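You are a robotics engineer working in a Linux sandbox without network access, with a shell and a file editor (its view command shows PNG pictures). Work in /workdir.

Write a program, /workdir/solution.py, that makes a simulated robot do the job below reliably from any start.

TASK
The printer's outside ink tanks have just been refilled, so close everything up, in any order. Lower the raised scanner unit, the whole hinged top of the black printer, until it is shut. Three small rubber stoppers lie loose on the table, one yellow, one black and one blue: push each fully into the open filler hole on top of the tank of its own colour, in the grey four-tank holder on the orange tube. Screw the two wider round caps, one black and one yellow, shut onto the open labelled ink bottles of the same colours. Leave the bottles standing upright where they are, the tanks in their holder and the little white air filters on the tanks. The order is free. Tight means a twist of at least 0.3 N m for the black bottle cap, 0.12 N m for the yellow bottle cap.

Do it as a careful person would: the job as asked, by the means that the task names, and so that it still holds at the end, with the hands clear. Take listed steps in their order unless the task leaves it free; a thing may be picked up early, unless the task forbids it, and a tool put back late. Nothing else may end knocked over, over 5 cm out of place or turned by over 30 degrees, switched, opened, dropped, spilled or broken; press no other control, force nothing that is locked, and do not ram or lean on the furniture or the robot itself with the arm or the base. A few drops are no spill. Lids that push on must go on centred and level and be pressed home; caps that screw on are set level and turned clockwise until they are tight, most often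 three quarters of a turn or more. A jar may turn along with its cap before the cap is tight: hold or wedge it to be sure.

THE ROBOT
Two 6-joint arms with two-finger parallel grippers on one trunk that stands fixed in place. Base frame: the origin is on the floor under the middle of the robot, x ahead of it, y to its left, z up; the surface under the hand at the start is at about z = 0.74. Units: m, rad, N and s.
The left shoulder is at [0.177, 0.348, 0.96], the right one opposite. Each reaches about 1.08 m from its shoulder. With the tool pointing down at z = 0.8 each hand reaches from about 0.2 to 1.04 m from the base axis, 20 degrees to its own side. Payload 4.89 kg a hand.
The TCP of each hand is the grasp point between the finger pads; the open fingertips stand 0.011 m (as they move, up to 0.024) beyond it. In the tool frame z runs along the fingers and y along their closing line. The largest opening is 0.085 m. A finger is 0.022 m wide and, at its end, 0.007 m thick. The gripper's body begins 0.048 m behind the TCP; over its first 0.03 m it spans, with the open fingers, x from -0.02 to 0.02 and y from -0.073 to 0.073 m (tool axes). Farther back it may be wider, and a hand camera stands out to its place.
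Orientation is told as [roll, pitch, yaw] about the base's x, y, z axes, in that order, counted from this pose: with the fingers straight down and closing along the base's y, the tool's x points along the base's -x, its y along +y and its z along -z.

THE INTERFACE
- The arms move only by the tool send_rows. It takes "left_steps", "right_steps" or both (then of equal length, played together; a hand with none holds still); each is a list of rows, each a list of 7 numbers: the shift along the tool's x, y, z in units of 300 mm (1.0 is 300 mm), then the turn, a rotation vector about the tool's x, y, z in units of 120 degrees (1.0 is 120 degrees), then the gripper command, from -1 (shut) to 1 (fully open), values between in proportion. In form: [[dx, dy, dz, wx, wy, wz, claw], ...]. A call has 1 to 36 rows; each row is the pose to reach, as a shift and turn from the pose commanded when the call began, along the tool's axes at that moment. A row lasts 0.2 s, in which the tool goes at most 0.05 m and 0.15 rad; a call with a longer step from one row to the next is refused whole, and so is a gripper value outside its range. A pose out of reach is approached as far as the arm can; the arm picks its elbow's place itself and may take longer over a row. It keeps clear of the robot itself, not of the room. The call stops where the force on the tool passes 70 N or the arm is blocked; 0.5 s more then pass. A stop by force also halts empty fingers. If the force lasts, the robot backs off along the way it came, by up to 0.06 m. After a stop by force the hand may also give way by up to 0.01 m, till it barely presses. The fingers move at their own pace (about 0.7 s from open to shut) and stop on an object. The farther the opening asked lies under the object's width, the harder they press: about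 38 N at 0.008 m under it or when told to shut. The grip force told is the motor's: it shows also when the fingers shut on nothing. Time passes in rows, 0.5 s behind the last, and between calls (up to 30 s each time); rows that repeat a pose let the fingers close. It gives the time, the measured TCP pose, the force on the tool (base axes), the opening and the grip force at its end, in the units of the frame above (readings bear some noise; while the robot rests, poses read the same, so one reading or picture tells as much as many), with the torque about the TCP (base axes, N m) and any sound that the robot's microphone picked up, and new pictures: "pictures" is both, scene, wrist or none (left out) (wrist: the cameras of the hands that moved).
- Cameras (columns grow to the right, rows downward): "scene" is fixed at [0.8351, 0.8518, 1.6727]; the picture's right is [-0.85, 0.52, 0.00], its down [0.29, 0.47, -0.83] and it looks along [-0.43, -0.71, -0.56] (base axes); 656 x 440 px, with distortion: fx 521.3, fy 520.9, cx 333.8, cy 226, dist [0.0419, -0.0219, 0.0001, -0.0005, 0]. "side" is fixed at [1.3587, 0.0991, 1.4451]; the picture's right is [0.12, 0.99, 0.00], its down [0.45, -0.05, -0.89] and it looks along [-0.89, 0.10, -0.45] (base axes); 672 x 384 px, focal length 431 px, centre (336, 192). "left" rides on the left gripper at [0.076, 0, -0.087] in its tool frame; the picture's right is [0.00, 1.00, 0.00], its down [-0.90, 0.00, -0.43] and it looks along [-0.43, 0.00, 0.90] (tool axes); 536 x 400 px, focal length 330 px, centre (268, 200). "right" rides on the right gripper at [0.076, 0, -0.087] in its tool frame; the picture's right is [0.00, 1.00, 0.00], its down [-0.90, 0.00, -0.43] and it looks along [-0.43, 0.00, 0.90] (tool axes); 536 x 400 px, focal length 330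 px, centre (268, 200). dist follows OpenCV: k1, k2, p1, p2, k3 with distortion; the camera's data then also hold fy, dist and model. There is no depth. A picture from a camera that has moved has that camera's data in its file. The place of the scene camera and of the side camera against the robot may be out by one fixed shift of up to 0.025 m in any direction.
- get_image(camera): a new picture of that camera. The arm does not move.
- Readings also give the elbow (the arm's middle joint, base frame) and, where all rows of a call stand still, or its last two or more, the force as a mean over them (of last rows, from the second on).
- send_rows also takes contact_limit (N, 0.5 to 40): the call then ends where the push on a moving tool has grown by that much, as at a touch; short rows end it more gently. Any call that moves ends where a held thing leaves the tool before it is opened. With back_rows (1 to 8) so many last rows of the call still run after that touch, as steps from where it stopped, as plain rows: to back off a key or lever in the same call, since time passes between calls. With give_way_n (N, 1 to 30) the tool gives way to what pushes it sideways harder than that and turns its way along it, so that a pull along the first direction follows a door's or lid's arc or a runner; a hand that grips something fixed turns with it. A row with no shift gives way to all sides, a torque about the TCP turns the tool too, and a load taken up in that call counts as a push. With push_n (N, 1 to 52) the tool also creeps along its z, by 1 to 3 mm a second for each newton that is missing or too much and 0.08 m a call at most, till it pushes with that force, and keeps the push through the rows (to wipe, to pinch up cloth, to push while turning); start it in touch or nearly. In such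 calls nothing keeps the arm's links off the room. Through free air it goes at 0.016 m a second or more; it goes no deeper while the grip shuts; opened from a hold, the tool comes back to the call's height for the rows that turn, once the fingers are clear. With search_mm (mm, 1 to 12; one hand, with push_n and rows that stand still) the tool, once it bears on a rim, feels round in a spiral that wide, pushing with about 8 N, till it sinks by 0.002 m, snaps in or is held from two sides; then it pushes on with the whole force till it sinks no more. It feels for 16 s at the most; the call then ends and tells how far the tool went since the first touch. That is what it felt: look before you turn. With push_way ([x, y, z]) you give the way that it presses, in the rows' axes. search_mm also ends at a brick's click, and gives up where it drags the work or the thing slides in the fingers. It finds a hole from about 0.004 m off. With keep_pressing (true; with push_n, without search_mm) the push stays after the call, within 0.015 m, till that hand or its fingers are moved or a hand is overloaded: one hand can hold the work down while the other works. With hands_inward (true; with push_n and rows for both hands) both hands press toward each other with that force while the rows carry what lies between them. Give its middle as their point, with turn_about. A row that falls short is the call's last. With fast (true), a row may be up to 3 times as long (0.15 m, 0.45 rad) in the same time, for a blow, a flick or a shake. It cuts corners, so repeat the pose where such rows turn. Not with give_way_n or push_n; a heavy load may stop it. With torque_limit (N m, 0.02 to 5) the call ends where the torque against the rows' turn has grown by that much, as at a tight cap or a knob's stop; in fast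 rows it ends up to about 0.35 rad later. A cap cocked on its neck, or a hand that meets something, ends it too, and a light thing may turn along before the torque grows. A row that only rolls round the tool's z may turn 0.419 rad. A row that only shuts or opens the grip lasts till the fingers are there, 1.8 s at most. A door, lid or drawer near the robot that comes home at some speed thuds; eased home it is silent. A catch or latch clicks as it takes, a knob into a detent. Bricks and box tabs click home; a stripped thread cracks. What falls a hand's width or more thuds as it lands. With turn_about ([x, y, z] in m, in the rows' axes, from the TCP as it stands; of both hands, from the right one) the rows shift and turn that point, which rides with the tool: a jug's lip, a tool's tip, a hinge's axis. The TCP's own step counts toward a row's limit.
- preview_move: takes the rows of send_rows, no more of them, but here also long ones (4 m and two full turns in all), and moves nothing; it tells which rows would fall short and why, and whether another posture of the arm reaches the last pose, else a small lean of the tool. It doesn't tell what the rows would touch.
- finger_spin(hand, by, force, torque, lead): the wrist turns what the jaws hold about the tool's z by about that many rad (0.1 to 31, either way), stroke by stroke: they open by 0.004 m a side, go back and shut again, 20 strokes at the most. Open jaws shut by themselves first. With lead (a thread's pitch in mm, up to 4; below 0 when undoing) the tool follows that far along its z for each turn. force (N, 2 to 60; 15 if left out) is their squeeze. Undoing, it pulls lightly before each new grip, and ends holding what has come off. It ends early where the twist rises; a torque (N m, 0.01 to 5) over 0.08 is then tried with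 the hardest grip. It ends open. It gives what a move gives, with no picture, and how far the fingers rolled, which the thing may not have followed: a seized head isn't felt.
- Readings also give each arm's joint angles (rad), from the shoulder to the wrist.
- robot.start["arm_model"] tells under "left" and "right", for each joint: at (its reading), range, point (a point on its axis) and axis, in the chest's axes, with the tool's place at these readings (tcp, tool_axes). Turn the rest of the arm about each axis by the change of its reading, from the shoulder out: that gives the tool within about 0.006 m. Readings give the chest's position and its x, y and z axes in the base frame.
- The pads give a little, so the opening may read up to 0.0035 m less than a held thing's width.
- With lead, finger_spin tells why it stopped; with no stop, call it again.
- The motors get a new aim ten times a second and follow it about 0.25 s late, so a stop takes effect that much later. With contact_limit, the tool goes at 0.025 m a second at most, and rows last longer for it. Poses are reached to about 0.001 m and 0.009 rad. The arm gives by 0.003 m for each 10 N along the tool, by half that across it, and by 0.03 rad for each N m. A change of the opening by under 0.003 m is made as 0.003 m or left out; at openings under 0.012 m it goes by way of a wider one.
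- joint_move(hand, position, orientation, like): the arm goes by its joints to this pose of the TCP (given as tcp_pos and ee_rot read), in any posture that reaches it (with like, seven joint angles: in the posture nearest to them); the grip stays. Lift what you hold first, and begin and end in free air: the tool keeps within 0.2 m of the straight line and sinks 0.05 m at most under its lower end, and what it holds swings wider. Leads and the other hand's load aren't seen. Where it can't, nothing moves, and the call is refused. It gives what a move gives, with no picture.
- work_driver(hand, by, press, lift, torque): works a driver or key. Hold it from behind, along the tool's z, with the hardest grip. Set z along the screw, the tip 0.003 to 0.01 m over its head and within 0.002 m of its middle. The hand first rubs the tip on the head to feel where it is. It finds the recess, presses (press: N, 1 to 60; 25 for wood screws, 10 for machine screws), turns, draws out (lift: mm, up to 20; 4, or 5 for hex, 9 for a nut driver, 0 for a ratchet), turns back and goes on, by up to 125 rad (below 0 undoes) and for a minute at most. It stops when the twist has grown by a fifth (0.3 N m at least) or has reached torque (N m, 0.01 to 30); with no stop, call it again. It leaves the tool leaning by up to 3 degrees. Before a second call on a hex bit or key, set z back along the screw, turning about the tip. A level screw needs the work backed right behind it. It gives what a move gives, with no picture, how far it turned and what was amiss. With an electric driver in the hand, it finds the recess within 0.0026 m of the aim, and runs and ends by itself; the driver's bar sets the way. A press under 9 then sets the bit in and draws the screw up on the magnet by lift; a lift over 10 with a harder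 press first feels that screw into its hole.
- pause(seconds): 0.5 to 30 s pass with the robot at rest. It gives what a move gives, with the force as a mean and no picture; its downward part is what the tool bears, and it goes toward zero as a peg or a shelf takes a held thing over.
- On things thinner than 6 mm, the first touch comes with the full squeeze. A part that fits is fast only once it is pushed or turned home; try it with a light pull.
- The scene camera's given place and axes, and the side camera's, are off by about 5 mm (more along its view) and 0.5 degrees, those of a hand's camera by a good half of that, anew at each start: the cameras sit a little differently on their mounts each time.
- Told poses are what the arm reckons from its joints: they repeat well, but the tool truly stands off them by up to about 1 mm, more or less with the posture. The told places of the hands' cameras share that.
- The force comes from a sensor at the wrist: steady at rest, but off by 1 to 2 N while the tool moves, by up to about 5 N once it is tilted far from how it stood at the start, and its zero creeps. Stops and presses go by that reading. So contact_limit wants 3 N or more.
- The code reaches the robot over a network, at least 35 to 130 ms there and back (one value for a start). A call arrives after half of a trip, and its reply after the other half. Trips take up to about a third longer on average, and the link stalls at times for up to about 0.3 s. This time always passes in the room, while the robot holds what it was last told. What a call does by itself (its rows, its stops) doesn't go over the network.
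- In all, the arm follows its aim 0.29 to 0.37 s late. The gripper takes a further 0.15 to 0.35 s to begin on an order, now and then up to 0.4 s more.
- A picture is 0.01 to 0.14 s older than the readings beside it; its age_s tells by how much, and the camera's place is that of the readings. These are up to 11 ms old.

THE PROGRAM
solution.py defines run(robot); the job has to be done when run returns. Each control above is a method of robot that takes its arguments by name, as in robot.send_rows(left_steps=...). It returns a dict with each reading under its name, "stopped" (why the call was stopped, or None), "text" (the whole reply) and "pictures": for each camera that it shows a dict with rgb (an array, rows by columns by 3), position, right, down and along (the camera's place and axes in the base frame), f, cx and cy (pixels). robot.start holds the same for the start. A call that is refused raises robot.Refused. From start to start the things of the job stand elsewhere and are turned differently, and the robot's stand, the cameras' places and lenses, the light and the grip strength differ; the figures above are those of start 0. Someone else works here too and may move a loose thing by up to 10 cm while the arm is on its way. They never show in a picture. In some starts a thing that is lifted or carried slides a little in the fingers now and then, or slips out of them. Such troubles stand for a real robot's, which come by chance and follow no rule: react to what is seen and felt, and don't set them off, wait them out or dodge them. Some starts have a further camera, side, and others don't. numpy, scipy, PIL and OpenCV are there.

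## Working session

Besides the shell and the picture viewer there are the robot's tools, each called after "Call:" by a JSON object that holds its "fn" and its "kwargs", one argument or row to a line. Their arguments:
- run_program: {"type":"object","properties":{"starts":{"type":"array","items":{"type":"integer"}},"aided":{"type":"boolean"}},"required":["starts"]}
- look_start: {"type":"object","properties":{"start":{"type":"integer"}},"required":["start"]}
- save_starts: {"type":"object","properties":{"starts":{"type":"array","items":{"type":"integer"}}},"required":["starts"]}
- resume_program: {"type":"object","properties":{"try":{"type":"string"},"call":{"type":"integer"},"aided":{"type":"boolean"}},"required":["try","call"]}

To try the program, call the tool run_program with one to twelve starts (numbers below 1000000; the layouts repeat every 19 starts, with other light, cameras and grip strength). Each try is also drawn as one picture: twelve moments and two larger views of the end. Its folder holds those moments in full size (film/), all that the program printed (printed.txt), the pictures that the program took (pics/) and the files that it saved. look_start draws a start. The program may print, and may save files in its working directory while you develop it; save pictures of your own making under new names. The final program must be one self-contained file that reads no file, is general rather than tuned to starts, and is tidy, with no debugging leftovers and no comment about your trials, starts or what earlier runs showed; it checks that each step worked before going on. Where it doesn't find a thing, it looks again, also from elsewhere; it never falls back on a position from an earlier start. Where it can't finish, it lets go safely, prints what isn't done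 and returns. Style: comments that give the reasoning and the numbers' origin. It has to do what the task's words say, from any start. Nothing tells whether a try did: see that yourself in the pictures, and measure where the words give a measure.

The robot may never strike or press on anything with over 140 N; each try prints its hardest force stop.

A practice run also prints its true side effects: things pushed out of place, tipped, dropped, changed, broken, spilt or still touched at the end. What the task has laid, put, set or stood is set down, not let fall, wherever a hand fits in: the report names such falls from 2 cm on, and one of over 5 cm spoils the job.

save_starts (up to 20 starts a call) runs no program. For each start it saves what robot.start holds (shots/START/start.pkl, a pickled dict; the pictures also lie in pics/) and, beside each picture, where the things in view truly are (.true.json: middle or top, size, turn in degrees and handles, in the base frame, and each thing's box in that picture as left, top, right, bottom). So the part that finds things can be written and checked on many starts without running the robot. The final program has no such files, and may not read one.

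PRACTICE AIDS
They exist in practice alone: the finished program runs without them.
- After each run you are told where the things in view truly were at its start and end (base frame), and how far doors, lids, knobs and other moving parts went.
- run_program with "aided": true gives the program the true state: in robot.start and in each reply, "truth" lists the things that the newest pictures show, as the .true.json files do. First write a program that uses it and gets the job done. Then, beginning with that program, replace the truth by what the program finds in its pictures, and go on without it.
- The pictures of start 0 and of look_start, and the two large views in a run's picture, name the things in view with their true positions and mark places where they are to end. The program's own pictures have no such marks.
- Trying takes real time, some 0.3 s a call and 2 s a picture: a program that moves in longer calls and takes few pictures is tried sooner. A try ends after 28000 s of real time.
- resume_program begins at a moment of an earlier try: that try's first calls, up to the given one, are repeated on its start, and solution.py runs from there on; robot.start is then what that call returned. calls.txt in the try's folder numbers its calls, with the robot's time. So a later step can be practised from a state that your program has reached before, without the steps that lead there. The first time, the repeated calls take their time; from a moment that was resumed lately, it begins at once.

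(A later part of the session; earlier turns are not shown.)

```bash
cd /workdir && cat src/30_desk.py src/40_view.py
```

```text
# A plan for two hands at a bottle: the least gap that it leaves, the holding hand's TCP and tool axes,
# the yaw at which the turning hand begins each stroke, and where that hand waits.
Hold = collections.namedtuple('Hold', 'score gap place tool yaw wait')


class Desk:
    """What has been found on the desk, and moves that keep clear of it."""
    # Each thing as upright cylinders (radius, height), a millimetre or two over its size.
    POSTS = {'bottle': [(0.022, 0.095), (0.014, 0.128)], 'tank': [(0.027, 0.099)],
             'cap': [(0.013, 0.017)], 'stopper': [(0.010, 0.017)]}

    def __init__(self, arms):
        self.arms = arms
        self.places = {}      # name -> (x, y)
        self.rough = set()    # the names that were seen from afar only, which is up to 8 mm off
        self.holder = None    # the middle of the tank holder
        self.holder_turn = 0.0
        self.bare = np.zeros((0, 2))   # spots where there is nothing but table

    def other(self, arm):
        return self.arms[1 - self.arms.index(arm)]

    def posts(self, without=()):
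        return [(*place, radius + 0.008 * (name in self.rough), TABLE + height)
                for name, place in self.places.items() if name not in without
                for radius, height in self.POSTS[name.split()[1]]]

    def gaps(self, arm, poses, opening, without=(), other=None):
        """For each pose the least gap of arm and gripper to anything, or -1 if it is out of reach.
        `other` stands in for the other arm's present balls."""
        q, room = arm.chain.inverse([pose[0] for pose in poses], [pose[1] for pose in poses])
        middles, radii = arm.chain.balls(q, opening)
        x, z = middles[..., 0], middles[..., 2]
        others, other_radii = other or self.other(arm).balls()
        gaps = [gap_to_posts(middles, radii, self.posts(without)), gap_between(middles, radii, others, other_radii)]
        # The robot keeps clear of itself with margins of its own, and falls short of poses inside them:
        # 2.5 cm round each link (the balls over 4 cm), and 1 cm to the plate that it stands on.
        room[gap_between(middles, radii + 0.025 * (radii > 0.04), others, other_radii + 0.025 * (other_radii > 0.04)) < 0] = -1
        room[(np.linalg.norm(middles[:, 21:, None] - middles[:, None, :8], axis=3) - radii[21:, None] - radii[:8]).min((1, 2)) < 0.045] = -1
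        room[(np.maximum(x - 0.17, z - 0.80) - radii).min(1) < 0.01] = -1
        for posture in arm.refused:
            room[np.abs(q - posture).max(1) < 0.1] = -1
        if self.holder is not None:
            # Monitor, printer and spray bottle stand behind the work, up to 0.46 m high. The hands stay
            # in front of them, above them, or within a camera's swing of the tanks and their tube.
            aside = middles[..., 1] - self.holder[1]
            from_tanks = np.hypot(x - self.holder[0], aside - np.clip(aside, 0, 0.25))
            gaps.append((np.max([self.holder[0] + 0.07 - x, z - TABLE - 0.47, 0.135 - from_tanks], 0) - radii).min(1))
        gaps.append((z - radii)[:, radii > 0.01].min(1) - TABLE)   # only the fingers' ends may go down to the table
        return np.where(room > 0.03, np.min(gaps, 0), -1.0)

    def room_above(self, arm, poses, opening, without):
        """For each pose the least gap on the way straight down to it."""
        return np.min([self.gaps(arm, [(place + rise * UP, tool) for place, tool in poses], opening, without)
                       for rise in (0, 0.02, 0.045, 0.075, 0.11, 0.15)], 0)

    def in_sight(self, eye, target, without=(), margin=0.009):
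        """Whether no bottle or tank stands between a camera and a point, or just beside that line."""
        ray = target + np.outer(np.linspace(0, 1, 40), eye - target)
        return gap_to_posts(ray[None], np.full(40, margin), [post for post in self.posts(without) if post[3] > TABLE + 0.05])[0] > 0

    def travel(self, arm, place, tool, opening=None, without=()):
        """Go to a pose, directly or over the lowest height that clears everything."""
        start, end = (arm.aim_place, arm.aim_tool), (np.asarray(place, float), tool)
        width = max(arm.opening, opening or 0)
        ends = self.gaps(arm, [start, end], width, without)
        if ends[1] < 0:
            raise Trouble(f'the {arm.hand} hand cannot get to {np.round(place, 3)}')
        wanted = min(0.02, ends[1] - 0.001, max(ends[0], 0.0) - 0.001)
        best = (-np.inf, None)
        for height in (None, 0.17, 0.24, 0.32, 0.42, 0.52):
            if height is None:
                poses = arm.sweep(start, end)
            else:
                rise, drop = [(at(p, max(p[2], TABLE + height)), t) for p, t in (start, end)]
                poses = arm.line(*rise) + arm.sweep(rise, drop) + arm.line(*end, start=drop)
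            halves = [((a[0] + b[0]) / 2, b[1]) for a, b in zip(poses, poses[1:])]
            gap = self.gaps(arm, poses + halves, width, without).min()
            if gap > best[0]:
                best = (gap, poses)
            if gap >= wanted:
                break
        if best[0] < min(wanted, 0.004):
            raise Trouble(f'the {arm.hand} hand has no free way to {np.round(place, 3)}')
        # The last pose is held for a row, so that a picture taken next finds the arm at rest.
        stopped = arm.follow(best[1] + best[1][-1:], opening)
        if stopped or np.linalg.norm(arm.place - end[0]) > 0.015:
            if 'held thing' not in (stopped or ''):
                arm.refused.append(arm.chain.inverse(*end)[0][0])
            raise Trouble(f'the {arm.hand} hand did not get to {np.round(place, 3)}: {stopped}')

    def park(self, arm):
        """Take an arm high up to its own side, clear of all the work."""
        if np.linalg.norm(arm.place - arm.home) > 0.02:
            self.travel(arm, arm.home, tool_axes(0), WIDE)

    def free_spots(self):
        """Bare spots, best first: a gripper's half width from the tall things, and between the two arms."""
        room = np.full(len(self.bare), 0.1)
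        for x, y, radius, top in self.posts():
            room = np.minimum(room, (np.linalg.norm(self.bare - (x, y), axis=1) - radius) * (1 if top > TABLE + 0.05 else 2.5))
        return self.bare[np.argsort(0.1 * np.linalg.norm(self.bare - (0.42, 0), axis=1) - room)]

    def choose_hold(self, holder, name):
        """How this hand best holds a bottle from the side while the other turns its cap from above."""
        screwer, place = self.other(holder), self.places[name]
        over = at(place, TABLE + CAP_GRIP + CAP_RISE)
        options = [(yaw, lean) for yaw in np.radians(np.arange(-110, 111, 10)) for lean in (1.02, 1.10)]
        tools = [tool_axes(*option) for option in options]
        # The TCP stays 6 mm short of the bottle's axis, which leaves the palm more room at the shoulder.
        poses = [(at(place, TABLE + BOTTLE_GRIP) - 0.006 * tool[:, 2], tool) for tool in tools]
        # While the holding hand comes in, the other waits at home or, if its shoulder is in the way
        # there, high over the bottle.
        parked = holder.balls_at([(holder.home, tool_axes(0))], WIDE)
        waits, ways = [screwer.home, at(place, TABLE + 0.5)], []
        for wait in waits:
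            waiting = screwer.balls_at([(wait, tool_axes(0))], WIDE)
            ways.append(np.min([self.gaps(holder, [(p - back * heading(yaw) + rise * UP, t) for (p, t), (yaw, _) in zip(poses, options)],
                                          BOTTLE_OPEN, [name], other=waiting)
                                for back, rise in ((0.025, 0.006), (0.05, 0.012), (0.05, 0.06), (0.05, 0.12))], 0))
            if self.gaps(screwer, [(wait, tool_axes(0))], WIDE, other=parked)[0] < 0.01:
                ways[-1][:] = -1
        way = np.max(ways, 0)
        # The desk is known to be bare only on the robot's side of the bottle, so the arm is to stay there.
        middles, radii = holder.chain.balls(holder.chain.inverse([p for p, _ in poses], tools)[0], 0)
        beyond = np.where((radii > 0.04) & (middles[..., 2] < TABLE + 0.35), middles[..., 0] + radii, 0).max(1) - place[0]
        holds = []
        for middle in np.radians([0, -30, 30, -60, 60]):
            strokes = [(over, tool_axes(middle + k * STROKE / 2)) for k in np.linspace(-1, 1, 7)]
            looks = [(at(place, TABLE + 0.24), tool) for _, tool in strokes]
            own = self.gaps(screwer, strokes + looks, CAP_OPEN, [name], other=parked).min()
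            gaps = np.minimum(np.minimum(way, own), self.gaps(holder, poses, 0.05, [name], other=screwer.balls_at(strokes, CAP_OPEN)))
            scores = gaps + 0.05 * np.minimum(way, 0.04) - 0.08 * np.maximum(beyond + 0.02, 0) - 0.001 * abs(middle)
            i = np.argmax(scores)
            holds.append(Hold(scores[i], gaps[i], *poses[i], middle + STROKE / 2, waits[int(ways[1][i] > ways[0][i] + 0.001)]))
        return max(holds, key=lambda hold: hold.score)


class View:
    """A hand camera's picture, with the pose of the tool that it rode on."""

    def __init__(self, picture, place, tool, opening, mount):
        self.f, self.centre = picture['f'], np.array([picture['cx'], picture['cy']])
        self.tool = tool
        self.told = np.array(picture['position']), np.array([picture[k] for k in ('right', 'down', 'along')]).T
        self.remount(mount)
        # The table is the pale grey that fills most of the picture: it sets the white balance.
        rgb = np.asarray(picture['rgb'], np.float32) + 1
        light = rgb.mean(2)
        pale = (np.ptp(rgb, axis=2) < 0.35 * light) & (light >= np.percentile(light, 50))
        grey = np.median(rgb[pale], 0) if pale.sum() > 500 else np.full(3, light.mean())
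        self.rgb = (rgb / grey).astype(np.float32)
        self.tints = {}
        # 1 where the picture shows the room, 0 where the hand's own fingers may be.
        self.clear = np.ones(rgb.shape[:2], np.float32)
        for *middle, radius in gripper_balls(opening):
            if middle[2] > -0.06:
                point = place + tool @ middle
                u, v = self.project(point)
                cv2.circle(self.clear, (int(u), int(v)), int((radius + 0.005) / self.pixel_size(point)), 0, -1)

    def remount(self, mount):
        """Apply the camera's mounting error: a shift and a small turn, both in the tool frame."""
        self.position = self.told[0] + self.tool @ mount[:3]
        self.axes = turn(self.tool @ mount[3:]) @ self.told[1]

    def project(self, points):
        local = (np.asarray(points) - self.position) @ self.axes
        return self.centre + self.f * local[..., :2] / np.maximum(local[..., 2:], 1e-3)

    def on_level(self, pixels, z):
        """Where the rays through these pixels meet the level plane at height z."""
        pixels = np.asarray(pixels, float)
        rays = np.concatenate([(pixels - self.centre) / self.f, np.ones_like(pixels[..., :1])], -1) @ self.axes.T
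        return self.position + rays * ((z - self.position[2]) / rays[..., 2:])

    def pixel_size(self, point):
        return float((point - self.position) @ self.axes[:, 2]) / self.f

    def sample(self, image, points):
        """The image's values at a grid of points in the room."""
        pixels = self.project(points).astype(np.float32)
        return cv2.remap(image, pixels[..., 0], pixels[..., 1], cv2.INTER_LINEAR)

    def tint(self, colour):
        """How strongly each pixel has this colour: about 0 on the table, 0.5 to 1 on a thing."""
        if colour not in self.tints:
            light = cv2.GaussianBlur(self.rgb.mean(2), (0, 0), 1.5)
            # Closing wipes out everything narrower than a bottle and leaves the table's own shading.
            width = int(np.clip(0.055 * self.f / max(self.position[2] - TABLE - 0.06, 0.1), 31, 121)) | 1
            ground = cv2.blur(cv2.morphologyEx(light, cv2.MORPH_CLOSE, np.ones((width, width))), (9, 9))
            r, g, b = np.moveaxis(self.rgb / np.maximum(ground, 0.25)[..., None], 2, 0)
            total = 0.5 + (r + g + b) / 6
            most, least = np.maximum(np.maximum(r, g), b), np.minimum(np.minimum(r, g), b)
            self.tints = {'cyan': (b - r) / total,
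                          'magenta': (r - g - np.maximum(g - b, 0)) / total,
                          'yellow': (np.minimum(r, g) - b - 0.5 * np.maximum(r - g, 0)) / total,
                          'black': 1 - most - 0.5 * (most - least),
                          'any': 1 - least,
                          'pale': ((light > 0.33) & (most - least < 0.35 * most)).astype(np.float32)}
        return self.tints[colour]


def level_grid(middle, half, step, z):
    """Points on a level plane round a middle; rows run along x, columns along y."""
    xs, ys = (m + np.arange(-round(h / step), round(h / step) + 1) * step for m, h in zip(middle, np.broadcast_to(half, 2)))
    return np.dstack([*np.meshgrid(xs, ys, indexing='ij'), np.full((len(xs), len(ys)), z)])
```

```bash
cd /workdir && cat src/50_find.py
```

```text
def circle(radius, z, count=24):
    angles = np.arange(count) * 2 * np.pi / count
    return np.c_[radius * np.cos(angles), radius * np.sin(angles), np.full(count, z)]


# The loose things as convex parts, each a set of corners; the origin is under their middle, and a
# stopper's tab stands on its +x side.
SHAPES = {
    'stopper': [np.r_[circle(0.0069, 0), circle(0.0069, 0.0053)], np.r_[circle(0.0088, 0.0053), circle(0.0088, 0.0087)],
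                np.array([(TAB_OFFSET + x, y, z) for x in (-0.0017, 0.0017) for y in (-0.004, 0.004) for z in (0.0087, 0.0165)])],
    'cap': [np.r_[circle(0.012, 0), circle(0.012, 0.016)]],
}


def resting(kind, tilt=0.0, roll=0.0):
    """A thing's shape on the table, turned about its own axis by roll and then tipped toward -x by tilt,
    with its middle over the origin."""
    parts = [(part - 0.0075 * UP) @ (turn([0, -tilt, 0]) @ turn(roll * UP)).T for part in SHAPES[kind]]
    return [part - min(other[:, 2].min() for other in parts) * UP for part in parts]


COMPASS = circle(1, 0, 32)[:, :2]
HALF_UP = TABLE + 0.008   # the height of a loose thing's middle


def blobs(view, colour):
    """The small things of this colour that lie free on the table: (place, outline in pixels)."""
    tint = cv2.GaussianBlur(view.tint(colour), (0, 0), 0.7)
    images = (tint, cv2.GaussianBlur(view.tint('any'), (0, 0), 0.7), view.clear, view.rgb.mean(2))
    found = []
    # Shadows tint the table too, so several thresholds are tried.
    for level in ((0.35, 0.5, 0.62, 0.72) if colour == 'black' else (0.17, 0.3, 0.45)):
        for contour in cv2.findContours((tint > level).astype(np.uint8), cv2.RETR_LIST, cv2.CHAIN_APPROX_NONE)[0]:
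            if len(contour) < 12 or cv2.contourArea(contour, oriented=True) > 0:   # a speck or a hole
                continue
            points = contour[:, 0].astype(float)
            middle = view.on_level(points.mean(0), HALF_UP)
            if view.pixel_size(middle) <= 0:
                continue
            widths = np.ptp(view.on_level(points, HALF_UP)[:, :2] @ COMPASS.T, axis=0)
            if not (0.008 < widths.min() < 0.03 and widths.max() < 0.045):
                continue
            # Each point is then moved to where the thing gives way to the table fastest, which a soft
            # shadow does not shift.
            points = ndimage.gaussian_filter1d(points, 1.5, axis=0, mode='wrap')
            along = np.roll(points, -1, 0) - np.roll(points, 1, 0)
            normals = along[:, ::-1] * [-1, 1] / (np.linalg.norm(along, axis=1, keepdims=True) + 1e-9)
            steps = np.arange(-4, 5.1, 0.25)
            across = (points[:, None] + normals[:, None] * steps[:, None]).astype(np.float32)
            hue, solid, seen, bright = (cv2.remap(image, across[..., 0], across[..., 1], cv2.INTER_CUBIC) for image in images)
            fall = np.maximum(solid[:, :-6] - solid[:, 6:], 1e-3)
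            points += normals * ((fall ** 4 * steps[3:-3]).sum(1) / (fall ** 4).sum(1))[:, None]
            sharpness = np.sqrt(fall.max(1)).mean() ** 2
            on_table = (hue[:, -1] < 0.5 * np.median(hue[:, 4])) & (bright[:, -1] > 0.3) & (seen[:, -1] > 0.5)
            if on_table.mean() > 0.75 and sharpness > 0.12:
                found.append((sharpness, view.on_level((points.min(0) + points.max(0)) / 2, HALF_UP)[:2], points))
    kept = []
    for _, place, points in sorted(found, key=lambda blob: -blob[0]):
        if all(np.linalg.norm(place - other) > 0.012 for other, _ in kept):
            kept.append((place, points))
    return kept


def outline_near(view, colour, place, within):
    """The outline of the thing of this colour that lies nearest to a place, or None."""
    near = [(np.linalg.norm(seen - place), outline) for seen, outline in blobs(view, colour)]
    distance, outline = min(near, key=lambda pair: pair[0], default=(np.inf, None))
    return outline if distance < within else None


def outline_misses(view, outline, shape, place, rotation):
    """How far (m) each point of an outline lies outside the silhouette of a shape in this pose."""
    reach = outline @ COMPASS.T
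    misses = [(reach - (view.project(place + part @ rotation.T) @ COMPASS.T).max(0)).max(1) for part in shape]
    return np.min(misses, 0) * view.pixel_size(place)


def end_brightness(views, middle, axis):
    """How bright a cap's end is against its outer wall, in the view that shows it brightest.
    An open end has a dark part in every view, whereas the flat top is evenly lit in at least one."""
    across = np.linalg.svd(axis[None])[2][1:]
    face = middle + 0.008 * axis + np.concatenate([circle(radius, 0)[:, :2] for radius in (0.002, 0.005, 0.007, 0.0085)]) @ across
    wall = middle + np.concatenate([circle(0.0112, height) for height in (-0.005, 0, 0.005)]) @ np.r_[across, [axis]]
    ends, walls = [0.0], []
    for view in views:
        light = cv2.GaussianBlur(view.rgb.max(2), (0, 0), 0.8)
        walls.append(np.percentile(view.sample(light, wall[None]), 75))
        if (view.position - middle) @ axis > 0.15 * np.linalg.norm(view.position - middle):
            ends.append(np.percentile(view.sample(light, face[None]), 15))
    return max(ends) / max(walls)


def loose_things(views, colour, desk):
    """The stoppers and caps of a colour in these views, the best seen first: (sightings, kind, place).
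    A blob in line with a bottle or tank is taken for a part of that."""
    sightings = [(place, np.ptp(view.on_level(outline, HALF_UP)[:, :2] @ COMPASS.T, axis=0).min())
                 for view in views for place, outline in blobs(view, colour)
                 if desk.in_sight(view.position, at(place, HALF_UP), margin=0)]
    things = []
    while sightings:
        # Two cameras can disagree by 14 mm; the stoppers are 18 mm wide and the caps 24.
        group = [s for s in sightings if np.linalg.norm(s[0] - sightings[0][0]) < 0.014]
        sightings = [s for s in sightings if np.linalg.norm(s[0] - sightings[0][0]) >= 0.014]
        width = np.median([s[1] for s in group])
        if 0.0125 < width < 0.028:
            things.append((len(group), 'stopper' if width < 0.02 else 'cap', np.mean([s[0] for s in group], 0)))
    return sorted(things, key=lambda thing: -thing[0])


def ring_means(view, colour, grid, outer, inner=-1):
    """For each grid point the mean tint between two radii round it; nan where the view hides most of that."""
    step = grid[1, 0, 0] - grid[0, 0, 0]
    span = np.arange(-int(outer / step), int(outer / step) + 1) * step
    radii = np.hypot(*np.meshgrid(span, span))
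    kernel = ((radii <= outer) & (radii > inner)).astype(np.float32)
    seen = view.sample(view.clear, grid)
    total, share = (cv2.filter2D(image, -1, kernel / kernel.sum())
                    for image in (seen * view.sample(np.clip(view.tint(colour), 0, 1), grid), seen))
    return np.where(share > 0.7, total / np.maximum(share, 0.1), np.nan)


def over_views(maps):
    """The mean of maps that have gaps, with half a vote for 0, so that one view alone counts for less."""
    return np.nansum(maps, 0) / (np.isfinite(maps).sum(0) + 0.5)


def edge_votes(view, grid, radius, squareness=2.0, angle=0.0):
    """For each grid point, how well the picture's edges run along a level outline round it (1 at best).
    Only their direction counts, since the clear plastic makes them faint and their contrast changes sides.
    The outline is a circle or, with a squareness over 2, a rounded square."""
    step, size = grid[1, 0, 0] - grid[0, 0, 0], len(grid)
    pad = int(1.3 * radius / step) + 8
    wide = level_grid(grid[..., :2].mean((0, 1)), (size // 2 + pad) * step, step, grid[0, 0, 2])
    image = cv2.GaussianBlur(np.sqrt(view.sample(view.rgb, wide)), (0, 0), 0.0005 / step)
    slope = (np.gradient(image, axis=0) + 1j * np.gradient(image, axis=1)) * 0.001 / step
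    # Squaring doubles the angle, so opposite slopes agree; 0.03 per mm is about the pictures' grain.
    field = (slope ** 2).sum(2) / ((np.abs(slope) ** 2).sum(2) + 0.03 ** 2) * view.sample(view.clear, wide)
    ways = circle(1, 0, 72)[:, :2]
    rim = ways * radius / (np.abs(ways) ** squareness).sum(1, keepdims=True) ** (1 / squareness)
    rim, normals = (p @ [1, 1j] * np.exp(1j * angle) for p in (rim, np.sign(rim) * np.abs(rim) ** (squareness - 1)))
    votes = np.zeros((size, size))
    for point, normal in zip(rim / step, normals / np.abs(normals)):
        i, j = pad + round(point.real), pad + round(point.imag)
        votes += (field[i:i + size, j:j + size] / normal ** 2).real
    return votes / len(rim)


def best_of(grid, votes):
    """The highest vote, and its place as the middle of the top of its peak."""
    peak = np.unravel_index(votes.argmax(), votes.shape)
    weights = np.maximum(votes - 0.9 * votes[peak], 0) * (np.linalg.norm(grid - grid[peak], axis=2) < 0.002) + 1e-12
    return votes[peak], np.tensordot(weights, grid[..., :2], 2) / weights.sum()


def tank_corner(colour, angle):
    """The way from the holder's middle to a tank's, when the holder is turned by this angle."""
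    return turn(angle * UP)[:2, :2] @ TANK_CORNERS[colour] * TANK_SPACING / 2


def find_holder(views):
    """Where all four inks stand in their square: (score, the holder's middle, its turn)."""
    grid = level_grid((0.55, 0), (0.35, 0.7), 0.002, TABLE + TANK_INK)
    maps = {colour: over_views([ring_means(view, colour, grid, 0.012) for view in views]) for colour in TANK_CORNERS}
    best = (0, None, 0)
    for angle in np.radians(np.arange(-180, 180, 6)):
        product = 1
        for colour, inks in maps.items():
            shift = tank_corner(colour, angle) / 0.002
            product = product * cv2.warpAffine(inks, np.c_[np.eye(2), -shift[::-1]], grid.shape[1::-1])
        i = np.unravel_index(product.argmax(), product.shape)
        if product[i] > best[0]:
            best = (product[i], grid[i][:2], angle)
    return best[0] ** 0.25, best[1], best[2]


def find_hole(views, colour, near, angle, within):
    """A tank's filler hole from close views: (score, place). Three outlines vote: the hole's rim,
    the filter's disc, which stands toward the holder's middle, and the tank's shoulder."""
    inward = -tank_corner(colour, angle) * 0.0106 / (TANK_SPACING / 2)
    outlines = ((0.4, 0, 0.080, 0.0076, 2.6), (0.35, inward, 0.088, 0.0058, 2.0), (0.25, 0, 0.070, 0.0196, 2.6))
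    votes = sum(weight * edge_votes(view, level_grid(near + shift, within, 0.0003, TABLE + height), radius, squareness, angle)
                for view in views for weight, shift, height, radius, squareness in outlines)
    return best_of(level_grid(near, within, 0.0003, 0), votes / len(views))


def find_neck(views, near, within, step=0.0003, capped=False):
    """A bottle's axis by the coloured ring at the foot of its clear neck, and by its cap's top if that
    is on: (score, place)."""
    outlines = ((0.4, 0.1065, 0.0118), (0.6, 0.128, 0.012)) if capped else ((0.7, 0.1065, 0.0118), (0.3, 0.1065, 0.009))
    votes = sum(weight * edge_votes(view, level_grid(near, within, step, TABLE + height), radius)
                for view in views for weight, height, radius in outlines)
    return best_of(level_grid(near, within, step, 0), votes / len(views))


def bottle_places(views, colour):
    """Likely places of a bottle, best first: a round ink surface with a neck over it and pale table all around."""
    grid = level_grid((0.5, 0), (0.35, 0.7), 0.002, TABLE + BOTTLE_INK)
    ink = over_views([ring_means(view, colour, grid, 0.017) for view in views])
    around = over_views([ring_means(view, 'pale', grid, 0.055, 0.03) for view in views])
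    score = ink * np.clip(around / 0.55, 0, 1) ** 2
    found = []
    for i, j in np.argwhere((score == ndimage.maximum_filter(score, 21)) & (score > 0.3)):
        place = grid[i, j, :2]
        # Each view looks for the neck by itself, since they differ by more than the ring is thick.
        necks = [max(find_neck([view], place, 0.012, 0.001, capped)[0] for capped in (False, True)) for view in views
                 if view.sample(view.clear, level_grid(place, 0.012, 0.004, TABLE + 0.1065)).min() > 0.5]
        if necks and np.mean(necks) > 0.3:
            found.append((score[i, j] * np.mean(necks), place))
    return [place for _, place in sorted(found, key=lambda pair: -pair[0])]


def bare_spots(views):
    """Places in front of the robot with nothing but pale table for 3 cm around."""
    grid = level_grid((0.42, 0), (0.16, 0.3), 0.002, TABLE)
    pale = np.fmax.reduce([ring_means(view, 'pale', grid, 0.03) for view in views])
    return grid[::5, ::5, :2][pale[::5, ::5] > 0.97]


def white_words(view):
    """Pixel middles and widths of the small white patches that lie level on a dark ground."""
    light = cv2.morphologyEx(view.rgb.min(2), cv2.MORPH_CLOSE, np.ones((1, 5)))   # joins the letters
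    light = cv2.morphologyEx(light, cv2.MORPH_OPEN, np.ones((3, 9)))              # drops glints on edges
    ground = cv2.morphologyEx(light, cv2.MORPH_OPEN, np.ones((13, 13)))
    peak = cv2.dilate(light, np.ones((9, 21)))
    mask = (light > (ground + peak) / 2) & (peak > 2 * ground + 0.2 * np.percentile(light, 99))
    _, _, boxes, middles = cv2.connectedComponentsWithStats(mask.astype(np.uint8))
    return [(middle, width) for (_, _, width, height, _), middle in zip(boxes[1:], middles[1:]) if 2.5 * height < width < 60]


def find_name_plate(views):
    """Where two views agree on the maker's name on the raised scanner unit's front, or None."""
    found = []
    for a, b in itertools.combinations(views, 2):
        for (pixel_a, width_a), (pixel_b, width_b) in itertools.product(white_words(a), white_words(b)):
            rays = [view.on_level(pixel, 0.0) - view.position for view, pixel in ((a, pixel_a), (b, pixel_b))]
            reach = np.linalg.lstsq(np.c_[rays[0], -rays[1]], b.position - a.position, rcond=None)[0]
            on_a, on_b = a.position + reach[0] * rays[0], b.position + reach[1] * rays[1]
            widths = np.array([width_a * a.pixel_size(on_a), width_b * b.pixel_size(on_b)])
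            error = max(np.linalg.norm(on_a - on_b), np.abs(widths - NAME_WIDTH).max())
            if error < 0.007 and 0.22 < on_a[2] - TABLE < 0.42:
                found.append((error, (on_a + on_b) / 2))
    return min(found, key=lambda pair: pair[0], default=(0, None))[1]


# A shape fitted to outlines: the sum that was made least, the typical miss of an outline (m), the shape,
# its place and turn on the table, the camera's mounting error, and the slopes of the sum's terms.
Fit = collections.namedtuple('Fit', 'cost miss shape place angle mount slopes')


class Camera:
    """A hand's camera. It sits a few millimetres off its told place, which is too much for these small
    parts, so it learns how it sits from each loose thing that it sees from several sides."""

    def __init__(self, arm):
        self.arm = arm
        self.mount = np.zeros(6)
        self.certainty = np.diag([1 / 0.003] * 3 + [1 / 0.006] * 3)   # from the errors that the interface names
        self.trained = False

    def look(self):
        arm = self.arm
        return View(arm.robot.get_image(camera=arm.hand)['pictures'][arm.hand], arm.place, arm.tool, arm.opening, self.mount)

    def fit(self, sightings, shape, place, angle=None):
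        """Fit a shape on the table to its outlines. Without a given angle, that and the mount are fitted too."""
        def outlines(x):
            point = at(x[6:8], TABLE)
            for view, outline in sightings:
                view.remount(x[:6])
                # The last unknown is how many pixels the blur adds to an outline.
                yield outline_misses(view, outline, shape, point, turn(x[8] * UP)) - x[9] * view.pixel_size(point)

        def misses(x):
            # Each outline, whatever its length, tells the place to about 0.4 mm. Where a hard shadow has
            # joined it, it is far off, so large misses count with their logarithm only (Cauchy's loss).
            return np.concatenate([np.sign(part) * np.sqrt(np.log1p((part / 0.0004) ** 2) * 2 / len(part)) for part in outlines(x)]
                                  + [self.certainty @ (x[:6] - self.mount), [x[9] / 0.5, x[8] / 100]])

        def descend(begin):
            # A tab hidden inside the outline gives the angle no slope, so all angles are tried in between.
            x, angles = np.r_[self.mount, place, begin, 0], np.radians(np.arange(-180, 180, 10))
            for round_ in range(3):
                if round_:
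                    x[8] = angles[np.argmin([(misses(np.r_[x[:8], a, x[9]]) ** 2).sum() for a in angles])]
                result = least_squares(misses, x, x_scale=[1e-3] * 8 + [0.1, 0.1], max_nfev=12)
                x = result.x
            return result

        if angle is not None:
            result = least_squares(lambda p: misses(np.r_[self.mount, p, angle, 0]), place, x_scale=1e-3)
            x = np.r_[self.mount, result.x, angle, 0]
        else:
            result = min(map(descend, np.radians([-135, -45, 45, 135])), key=lambda result: result.cost)
            x = result.x
        miss = np.median([np.percentile(np.abs(part), 60) for part in outlines(x)])
        return Fit(result.cost, miss, shape, x[6:8], x[8], x[:6], result.jac)

    def learn(self, fit):
        spread = np.linalg.inv(fit.slopes.T @ fit.slopes)[:6, :6]
        self.mount, self.certainty = fit.mount, np.linalg.cholesky(np.linalg.inv(spread)).T
        self.trained = True
```

```bash
cd /workdir && sed -n 1,290p src/60_job.py
```

```text
class Job:
    """The steps of the job. Each raises Trouble if a check fails, and can be begun again after recover()."""

    def __init__(self, robot):
        readings = dict(robot.start)
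        self.arms = [Arm(robot, hand, readings) for hand in HANDS]
        self.left = self.arms[0]
        self.cameras = {arm: Camera(arm) for arm in self.arms}
        self.desk = Desk(self.arms)
        self.loose = {'black stopper', 'yellow stopper', 'cyan stopper', 'black cap', 'yellow cap'}
        self.loads = {}      # arm -> (the name of what it carries, the TCP's height over its foot, opening to let go)
        self.mistaken = []   # (name, place) of what looked right from afar but not from near
        self.fallen = set()  # the loose things that may no longer stand upright
        self.doubted = {}    # name -> the place at which the last look before the grasp missed it
        self.surveyed = False

    # ---- looking

    def survey(self):
        """Find everything from high up, and from further places as long as something is in doubt."""
        desk, views = self.desk, []
        for x, ys in VANTAGES:
            for arm in self.arms:
                desk.park(desk.other(arm))
                for y in ys:
                    desk.travel(arm, [x, y * arm.side, TABLE + 0.5], tool_axes(0), WIDE)
                    views.append(self.cameras[arm].look())
            if self.map_desk(views):
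                break
        for name in ('black tank', 'black bottle', 'yellow bottle'):
            self.place_of(name)   # it is not safe to reach down before all tall things are known
        self.surveyed = True

    def map_desk(self, views):
        """Enter what these views show in the desk's map; True if nothing is left in doubt."""
        desk = self.desk
        score, holder, angle = find_holder(views)
        if score < 0.35:   # about 0.6 at the tanks
            desk.places = {}
            return False
        desk.holder, desk.holder_turn, desk.bare = holder, angle, bare_spots(views)
        desk.places = {f'{colour} tank': holder + tank_corner(colour, angle) for colour in TANK_CORNERS}
        desk.rough = set(desk.places)

        def enter(name, candidates, spacing):
            """Take the best candidate that has not let a close look down before; True if it is a sure one."""
            ranked = [(sum(name == wrong and np.linalg.norm(place - there) < 0.015 for wrong, there in self.mistaken) // 2, not sure, i)
                      for i, (place, sure) in enumerate(candidates)
                      if 0.15 < place[0] < holder[0] + 0.04 and abs(place[1]) < 0.65
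                      and all(np.linalg.norm(place - known) > spacing for known in desk.places.values())]
            if not ranked:
                return False
            desk.places[name] = candidates[min(ranked)[2]][0]
            desk.rough.add(name)
            return not any(min(ranked)[:2])

        # Black comes last, since the shadow of another thing may pass for it.
        found = [enter(f'{colour} bottle', [(place, True) for place in bottle_places(views, colour)], 0.035) for colour in ('yellow', 'black')]
        for colour in ('cyan', 'yellow', 'black'):
            things = loose_things(views, colour, desk)
            found += [enter(name, [(place, count > 1 and name.endswith(kind)) for count, kind, place in things
                                   if name.endswith(kind) or name in self.fallen], 0.015)
                      for name in sorted(self.loose) if name.startswith(colour)]
        return all(found)

    def place_of(self, name):
        if name not in self.desk.places:
            raise Trouble(f'the {name} is not to be seen')
        return self.desk.places[name]

    def look_round(self, arm, target, height, ahead=0.0, without=()):
        """Views of a point from three sides, in which what is left of the camera's error cancels.
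        With `ahead` the tool stands back by that much, for a more slanting view."""
        desk, views = self.desk, []
        way = target - arm.chain.points[0]
        yaws = np.arctan2(way[1], way[0]) + np.array([-2.1, 0, 2.1])
        if arm.joints[5] * arm.chain.roll_sign < 0:   # begin on the side that the wrist is turned to already
            yaws = yaws[::-1]
        for nominal in yaws:
            options = [(nominal + more, ahead * share) for share in (1, 0.6) for more in (0, -0.3, 0.3, -0.6, 0.6)]
            poses = [(at(target - back * heading(yaw), height), tool_axes(yaw)) for yaw, back in options]
            for (place, tool), gap in zip(poses, desk.gaps(arm, poses, WIDE)):
                if gap > 0.004 and desk.in_sight(place + tool @ LENS, target, without):
                    desk.travel(arm, place, tool, WIDE)
                    views.append(self.cameras[arm].look())
                    break
        return views

    def measure_loose(self, arm, name):
        """Find how a stopper or cap lies: its Fit, and the tilt of its axis."""
        (colour, kind), camera, place = name.split(), self.cameras[arm], self.place_of(name)
        views = []
        if kind == 'cap' or not camera.trained:
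            views += self.look_round(arm, at(place, HALF_UP), LOOK)
        if kind == 'stopper' or len(views) < 3 or name in self.fallen:
            views += self.look_round(arm, at(place, HALF_UP), LOOK, ahead=0.07)   # only so does the tab stand out
        sightings = [(view, outline_near(view, colour, place, 0.02)) for view in views]
        sightings = [(view, outline) for view, outline in sightings if outline is not None]
        if len(sightings) < 2:
            self.mistaken += [(name, place)] * 2
            raise Trouble(f'the {name} is not where it was seen')
        rests = RESTS[kind] if name in self.fallen else RESTS[kind][:1]
        fit, tilt = min(((camera.fit(sightings, resting(kind, *rest), place), rest[0]) for rest in rests), key=lambda pair: pair[0].cost)
        if fit.miss > 0.0009:
            self.mistaken.append((name, place))
            self.fallen.add(name)
            raise Trouble(f'what was taken for the {name} has another shape')
        if not tilt:
            camera.learn(fit)
        if kind == 'cap' and name in self.fallen:
            # Its outline is the same either way round.
            for view in views:
                view.remount(fit.mount)
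            if not tilt:
                tilt = np.pi * (end_brightness(views, at(fit.place, HALF_UP), UP) < OPEN_END[colour])
            else:
                ahead, behind = (end_brightness(views, at(fit.place, TABLE + 0.012), way * heading(fit.angle)) for way in (1, -1))
                fit = fit._replace(angle=fit.angle + np.pi * (ahead > behind))
        self.desk.places[name] = fit.place
        self.desk.rough.discard(name)
        return fit, tilt

    def measure_tanks(self):
        desk = self.desk
        views = self.look_round(self.left, at(desk.holder, TABLE + 0.1), TABLE + 0.2, without=TANKS)
        if len(views) < 2:
            raise Trouble('there is no room to look at the tanks')
        for within in (0.012, 0.004):   # the second pass has the holder's turn from the first
            found = {colour: find_hole(views, colour, desk.places[f'{colour} tank'], desk.holder_turn, within) for colour in TANK_CORNERS}
            if np.median([score for score, _ in found.values()]) < 0.35:
                raise Trouble('the tanks are not where they were seen')
            desk.holder = np.mean([place for _, place in found.values()], 0)
            desk.holder_turn = np.angle(sum(complex(*(place - desk.holder)) / complex(*TANK_CORNERS[colour])
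                                            for colour, (_, place) in found.items()))
            desk.places.update({f'{colour} tank': place for colour, (_, place) in found.items()})
        desk.rough -= set(TANKS)

    def measure_bottle(self, arm, name):
        place = self.place_of(name)
        views = self.look_round(arm, at(place, TABLE + 0.11), TABLE + 0.22, without=[name])
        capped = name.replace('bottle', 'cap') not in self.loose
        score, found = find_neck(views, place, 0.015, capped=capped) if views else (0, None)
        if score < 0.35:
            self.mistaken.append((name, place))
            raise Trouble(f'the {name} is not where it was seen')
        self.desk.places[name] = found
        self.desk.rough.discard(name)

    # ---- picking up and setting down

    def first_fit(self, arm, name, poses, opening, need=0.004):
        """The index of the first of these grasps that has room, or None. Before it gives up it takes a
        close look at the tall neighbours, as they were given a wide berth so far."""
        desk = self.desk
        while True:
            fitting = np.flatnonzero(desk.room_above(arm, poses, opening, [name]) > need)
            near = [other for other in desk.rough if other.split()[1] in ('bottle', 'tank')
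                    and np.linalg.norm(desk.places[other] - desk.places[name]) < 0.14]
            if len(fitting) or not near:
                return fitting[0] if len(fitting) else None
            if near[0] in TANKS:
                desk.park(self.arms[1])
                self.measure_tanks()
                if arm is not self.left:
                    desk.park(self.left)
            else:
                self.measure_bottle(arm, near[0])

    def pick(self, arm, name, fit, pose, opening, width):
        """Take a measured thing with this grasp, and lift it over the bottles."""
        desk, (grasp, tool) = self.desk, pose
        # A last look from just above: somebody may have moved it while the arm was on its way.
        desk.travel(arm, at(grasp, TABLE + 0.115), tool, opening, [name])
        view = self.cameras[arm].look()
        outline = outline_near(view, name.split()[0], fit.place, 0.006)
        now = None if outline is None else self.cameras[arm].fit([(view, outline)], fit.shape, fit.place, fit.angle)
        if now is None or now.miss > 0.0012 or np.linalg.norm(now.place - fit.place) > 0.003:
            # If it is measured at this place a second time, it is the hand's own shadow that spoils this look.
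            if np.linalg.norm(self.doubted.get(name, np.inf) - fit.place) > 0.003:
                self.doubted[name] = fit.place
                raise Trouble(f'the {name} is no longer where it was')
        arm.steer(grasp + 0.022 * UP)
        if arm.steer(grasp, contact_limit=7) or abs(arm.grip(0) - width) > 0.002:
            self.fallen.add(name)
            arm.grip(opening)
            raise Trouble(f'the fingers did not get hold of the {name}')
        self.loads[arm] = (name, grasp[2] - TABLE, opening)
        del desk.places[name]
        arm.lift(CARRY)
        self.check_load(arm, width)

    def check_load(self, arm, width):
        if abs(arm.opening - width) > 0.002:
            raise Trouble(f'the {self.loads[arm][0]} has slipped')

    def set_down(self, arm, tipped=False):
        """Put what the arm carries on a bare spot, lowering it until the table bears it. If it is to be
        tipped, the hand lies over to one side and the fingertips' lower edge may reach the table first."""
        desk, (name, height, opening) = self.desk, self.loads[arm]
        arm.lift(CARRY)
        if tipped:
            height, tools = tips_down(TIP_LEAN), [tool_axes(yaw, -TIP_LEAN) for yaw in np.radians([-90, 90, -70, 70, -110, 110, -50, 50])]
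        else:
            tools = [tool_axes(yaw, np.arcsin(-arm.aim_tool[2, 0])) for yaw in (0, -0.8, 0.8)]
        poses = [(at(spot - FINGERTIP * tool[:2, 2], TABLE + height), tool) for spot in desk.free_spots()[:400:8] for tool in tools]
        fitting = np.flatnonzero(desk.room_above(arm, poses, opening, []) > 0.01) if poses else []
        if not len(fitting):
            raise Trouble(f'there is no place to put the {name} down')
        spot, tool = poses[fitting[0]]
        desk.travel(arm, at(spot, CARRY), tool)
        arm.steer(spot + 0.025 * UP)
        arm.lower(spot[2] - 0.004, 6)
        arm.grip(opening)
        del self.loads[arm]
        desk.places[name] = (spot + FINGERTIP * tool[:, 2])[:2]
        desk.rough.add(name)
        arm.lift(CARRY)

    def move_aside(self, name, measured_by, fit):
        """Take a thing from a tight corner to open table, with whatever yaw, lean and arm fit in there."""
        height, opening, width = SIDE_GRIPS[name.split()[1]]
        options = [(yaw, lean) for lean in (0, -0.2, 0.2, -0.35, 0.35) for yaw in YAWS]
        for arm in (measured_by, self.desk.other(measured_by)):
            self.desk.park(self.desk.other(arm))
            if arm is not measured_by:
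                fit, _ = self.measure_loose(arm, name)
            # A leaning fingertip's corner hangs lower by half the finger's width times the sine.
            poses = [(at(fit.place, TABLE + height + 0.011 * abs(np.sin(lean))), tool_axes(yaw, lean)) for yaw, lean in options]
            choice = self.first_fit(arm, name, poses, opening, need=0.002)
            if choice is not None:
                self.pick(arm, name, fit, poses[choice], opening, width)
                self.set_down(arm)
                return
        raise Trouble(f'there is no room for the fingers at the {name}')

    def tip_up(self, arm, name, fit, tilt):
        """Turn a fallen thing toward upright, about the line on which the fingers close. What is then
        left of its tilt, it falls by itself: upright from under 45 degrees, else on its side."""
        kind = name.split()[1]
        _, opening, width = SIDE_GRIPS[kind]
        # A cap on its head can be turned over any way. A stopper lies too low for leaning fingers.
        yaws = YAWS if tilt > 3 else fit.angle + np.array([0, -0.15, 0.15, -0.3, 0.3])
        options = [(yaw, lean, True) for lean in ((0.3, 0) if kind == 'cap' else (0,)) for yaw in yaws]
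        # Failing that, it is first taken to where there is more room.
        options += [(yaw + half, lean, False) for lean in (0, -0.2, 0.2) for half in (np.pi, 0) for yaw in yaws]
        # Its middle is to lie 17 mm past the TCP, and 3 mm toward the pads' edge that will be the lower one.
        poses = [(at(fit.place - (0.003 + 0.017 * np.sin(lean)) * heading(yaw)[:2], TABLE + tips_down(lean) + 0.001), tool_axes(yaw, lean))
                 for yaw, lean, _ in options]
        choice = self.first_fit(arm, name, poses, opening, need=0.002)
        if choice is None:
            raise Trouble(f'there is no room for the fingers at the {name}')
        self.pick(arm, name, fit, poses[choice], opening, width)
        self.set_down(arm, tipped=options[choice][2])

    def find_upright(self, arm, name):
        """Measure a loose thing for this arm, after standing it up or fetching it into reach if need be."""
        desk = self.desk
        for _ in range(6):
            eyes = [at(self.place_of(name) - 0.07 * heading(yaw)[:2], LOOK) for yaw in YAWS]
            in_reach = (arm.chain.inverse(eyes, [tool_axes(yaw) for yaw in YAWS])[1] > 0.03).mean() > 0.6
            helper = arm if in_reach else desk.other(arm)
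            desk.park(desk.other(helper))
            fit, tilt = self.measure_loose(helper, name)
            if tilt:
                self.tip_up(helper, name, fit, tilt)
            elif not in_reach:
                self.move_aside(name, helper, fit)
            else:
                return fit
        raise Trouble(f'the {name} does not stand up')

    # ---- the steps

    def plug(self, colour):
        """Push a stopper into its tank. It is held by its tab: by the thin flange it would tilt."""
        desk, arm, name = self.desk, self.left, f'{colour} stopper'
        for last in (False, True):
            fit = self.find_upright(arm, name)
            self.measure_tanks()
            hole = desk.places[f'{colour} tank']
            # The tab is to end up pointing away from the filter, which leaves the fingers most room.
            corner = tank_corner(colour, desk.holder_turn)
            outward = np.arctan2(corner[1], corner[0])
            sides = sorted((np.pi / 2, -np.pi / 2), key=lambda side: -np.cos(outward + side))
            ends = [(at(hole, TABLE + TAB_GRIP + STOPPER_RISE) + TAB_OFFSET * heading(outward), tool_axes(outward + side))
                    for side in sides]
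            usable = np.flatnonzero(desk.room_above(arm, ends, TAB_OPEN, TANKS) > 0.002)
            if not len(usable):
```

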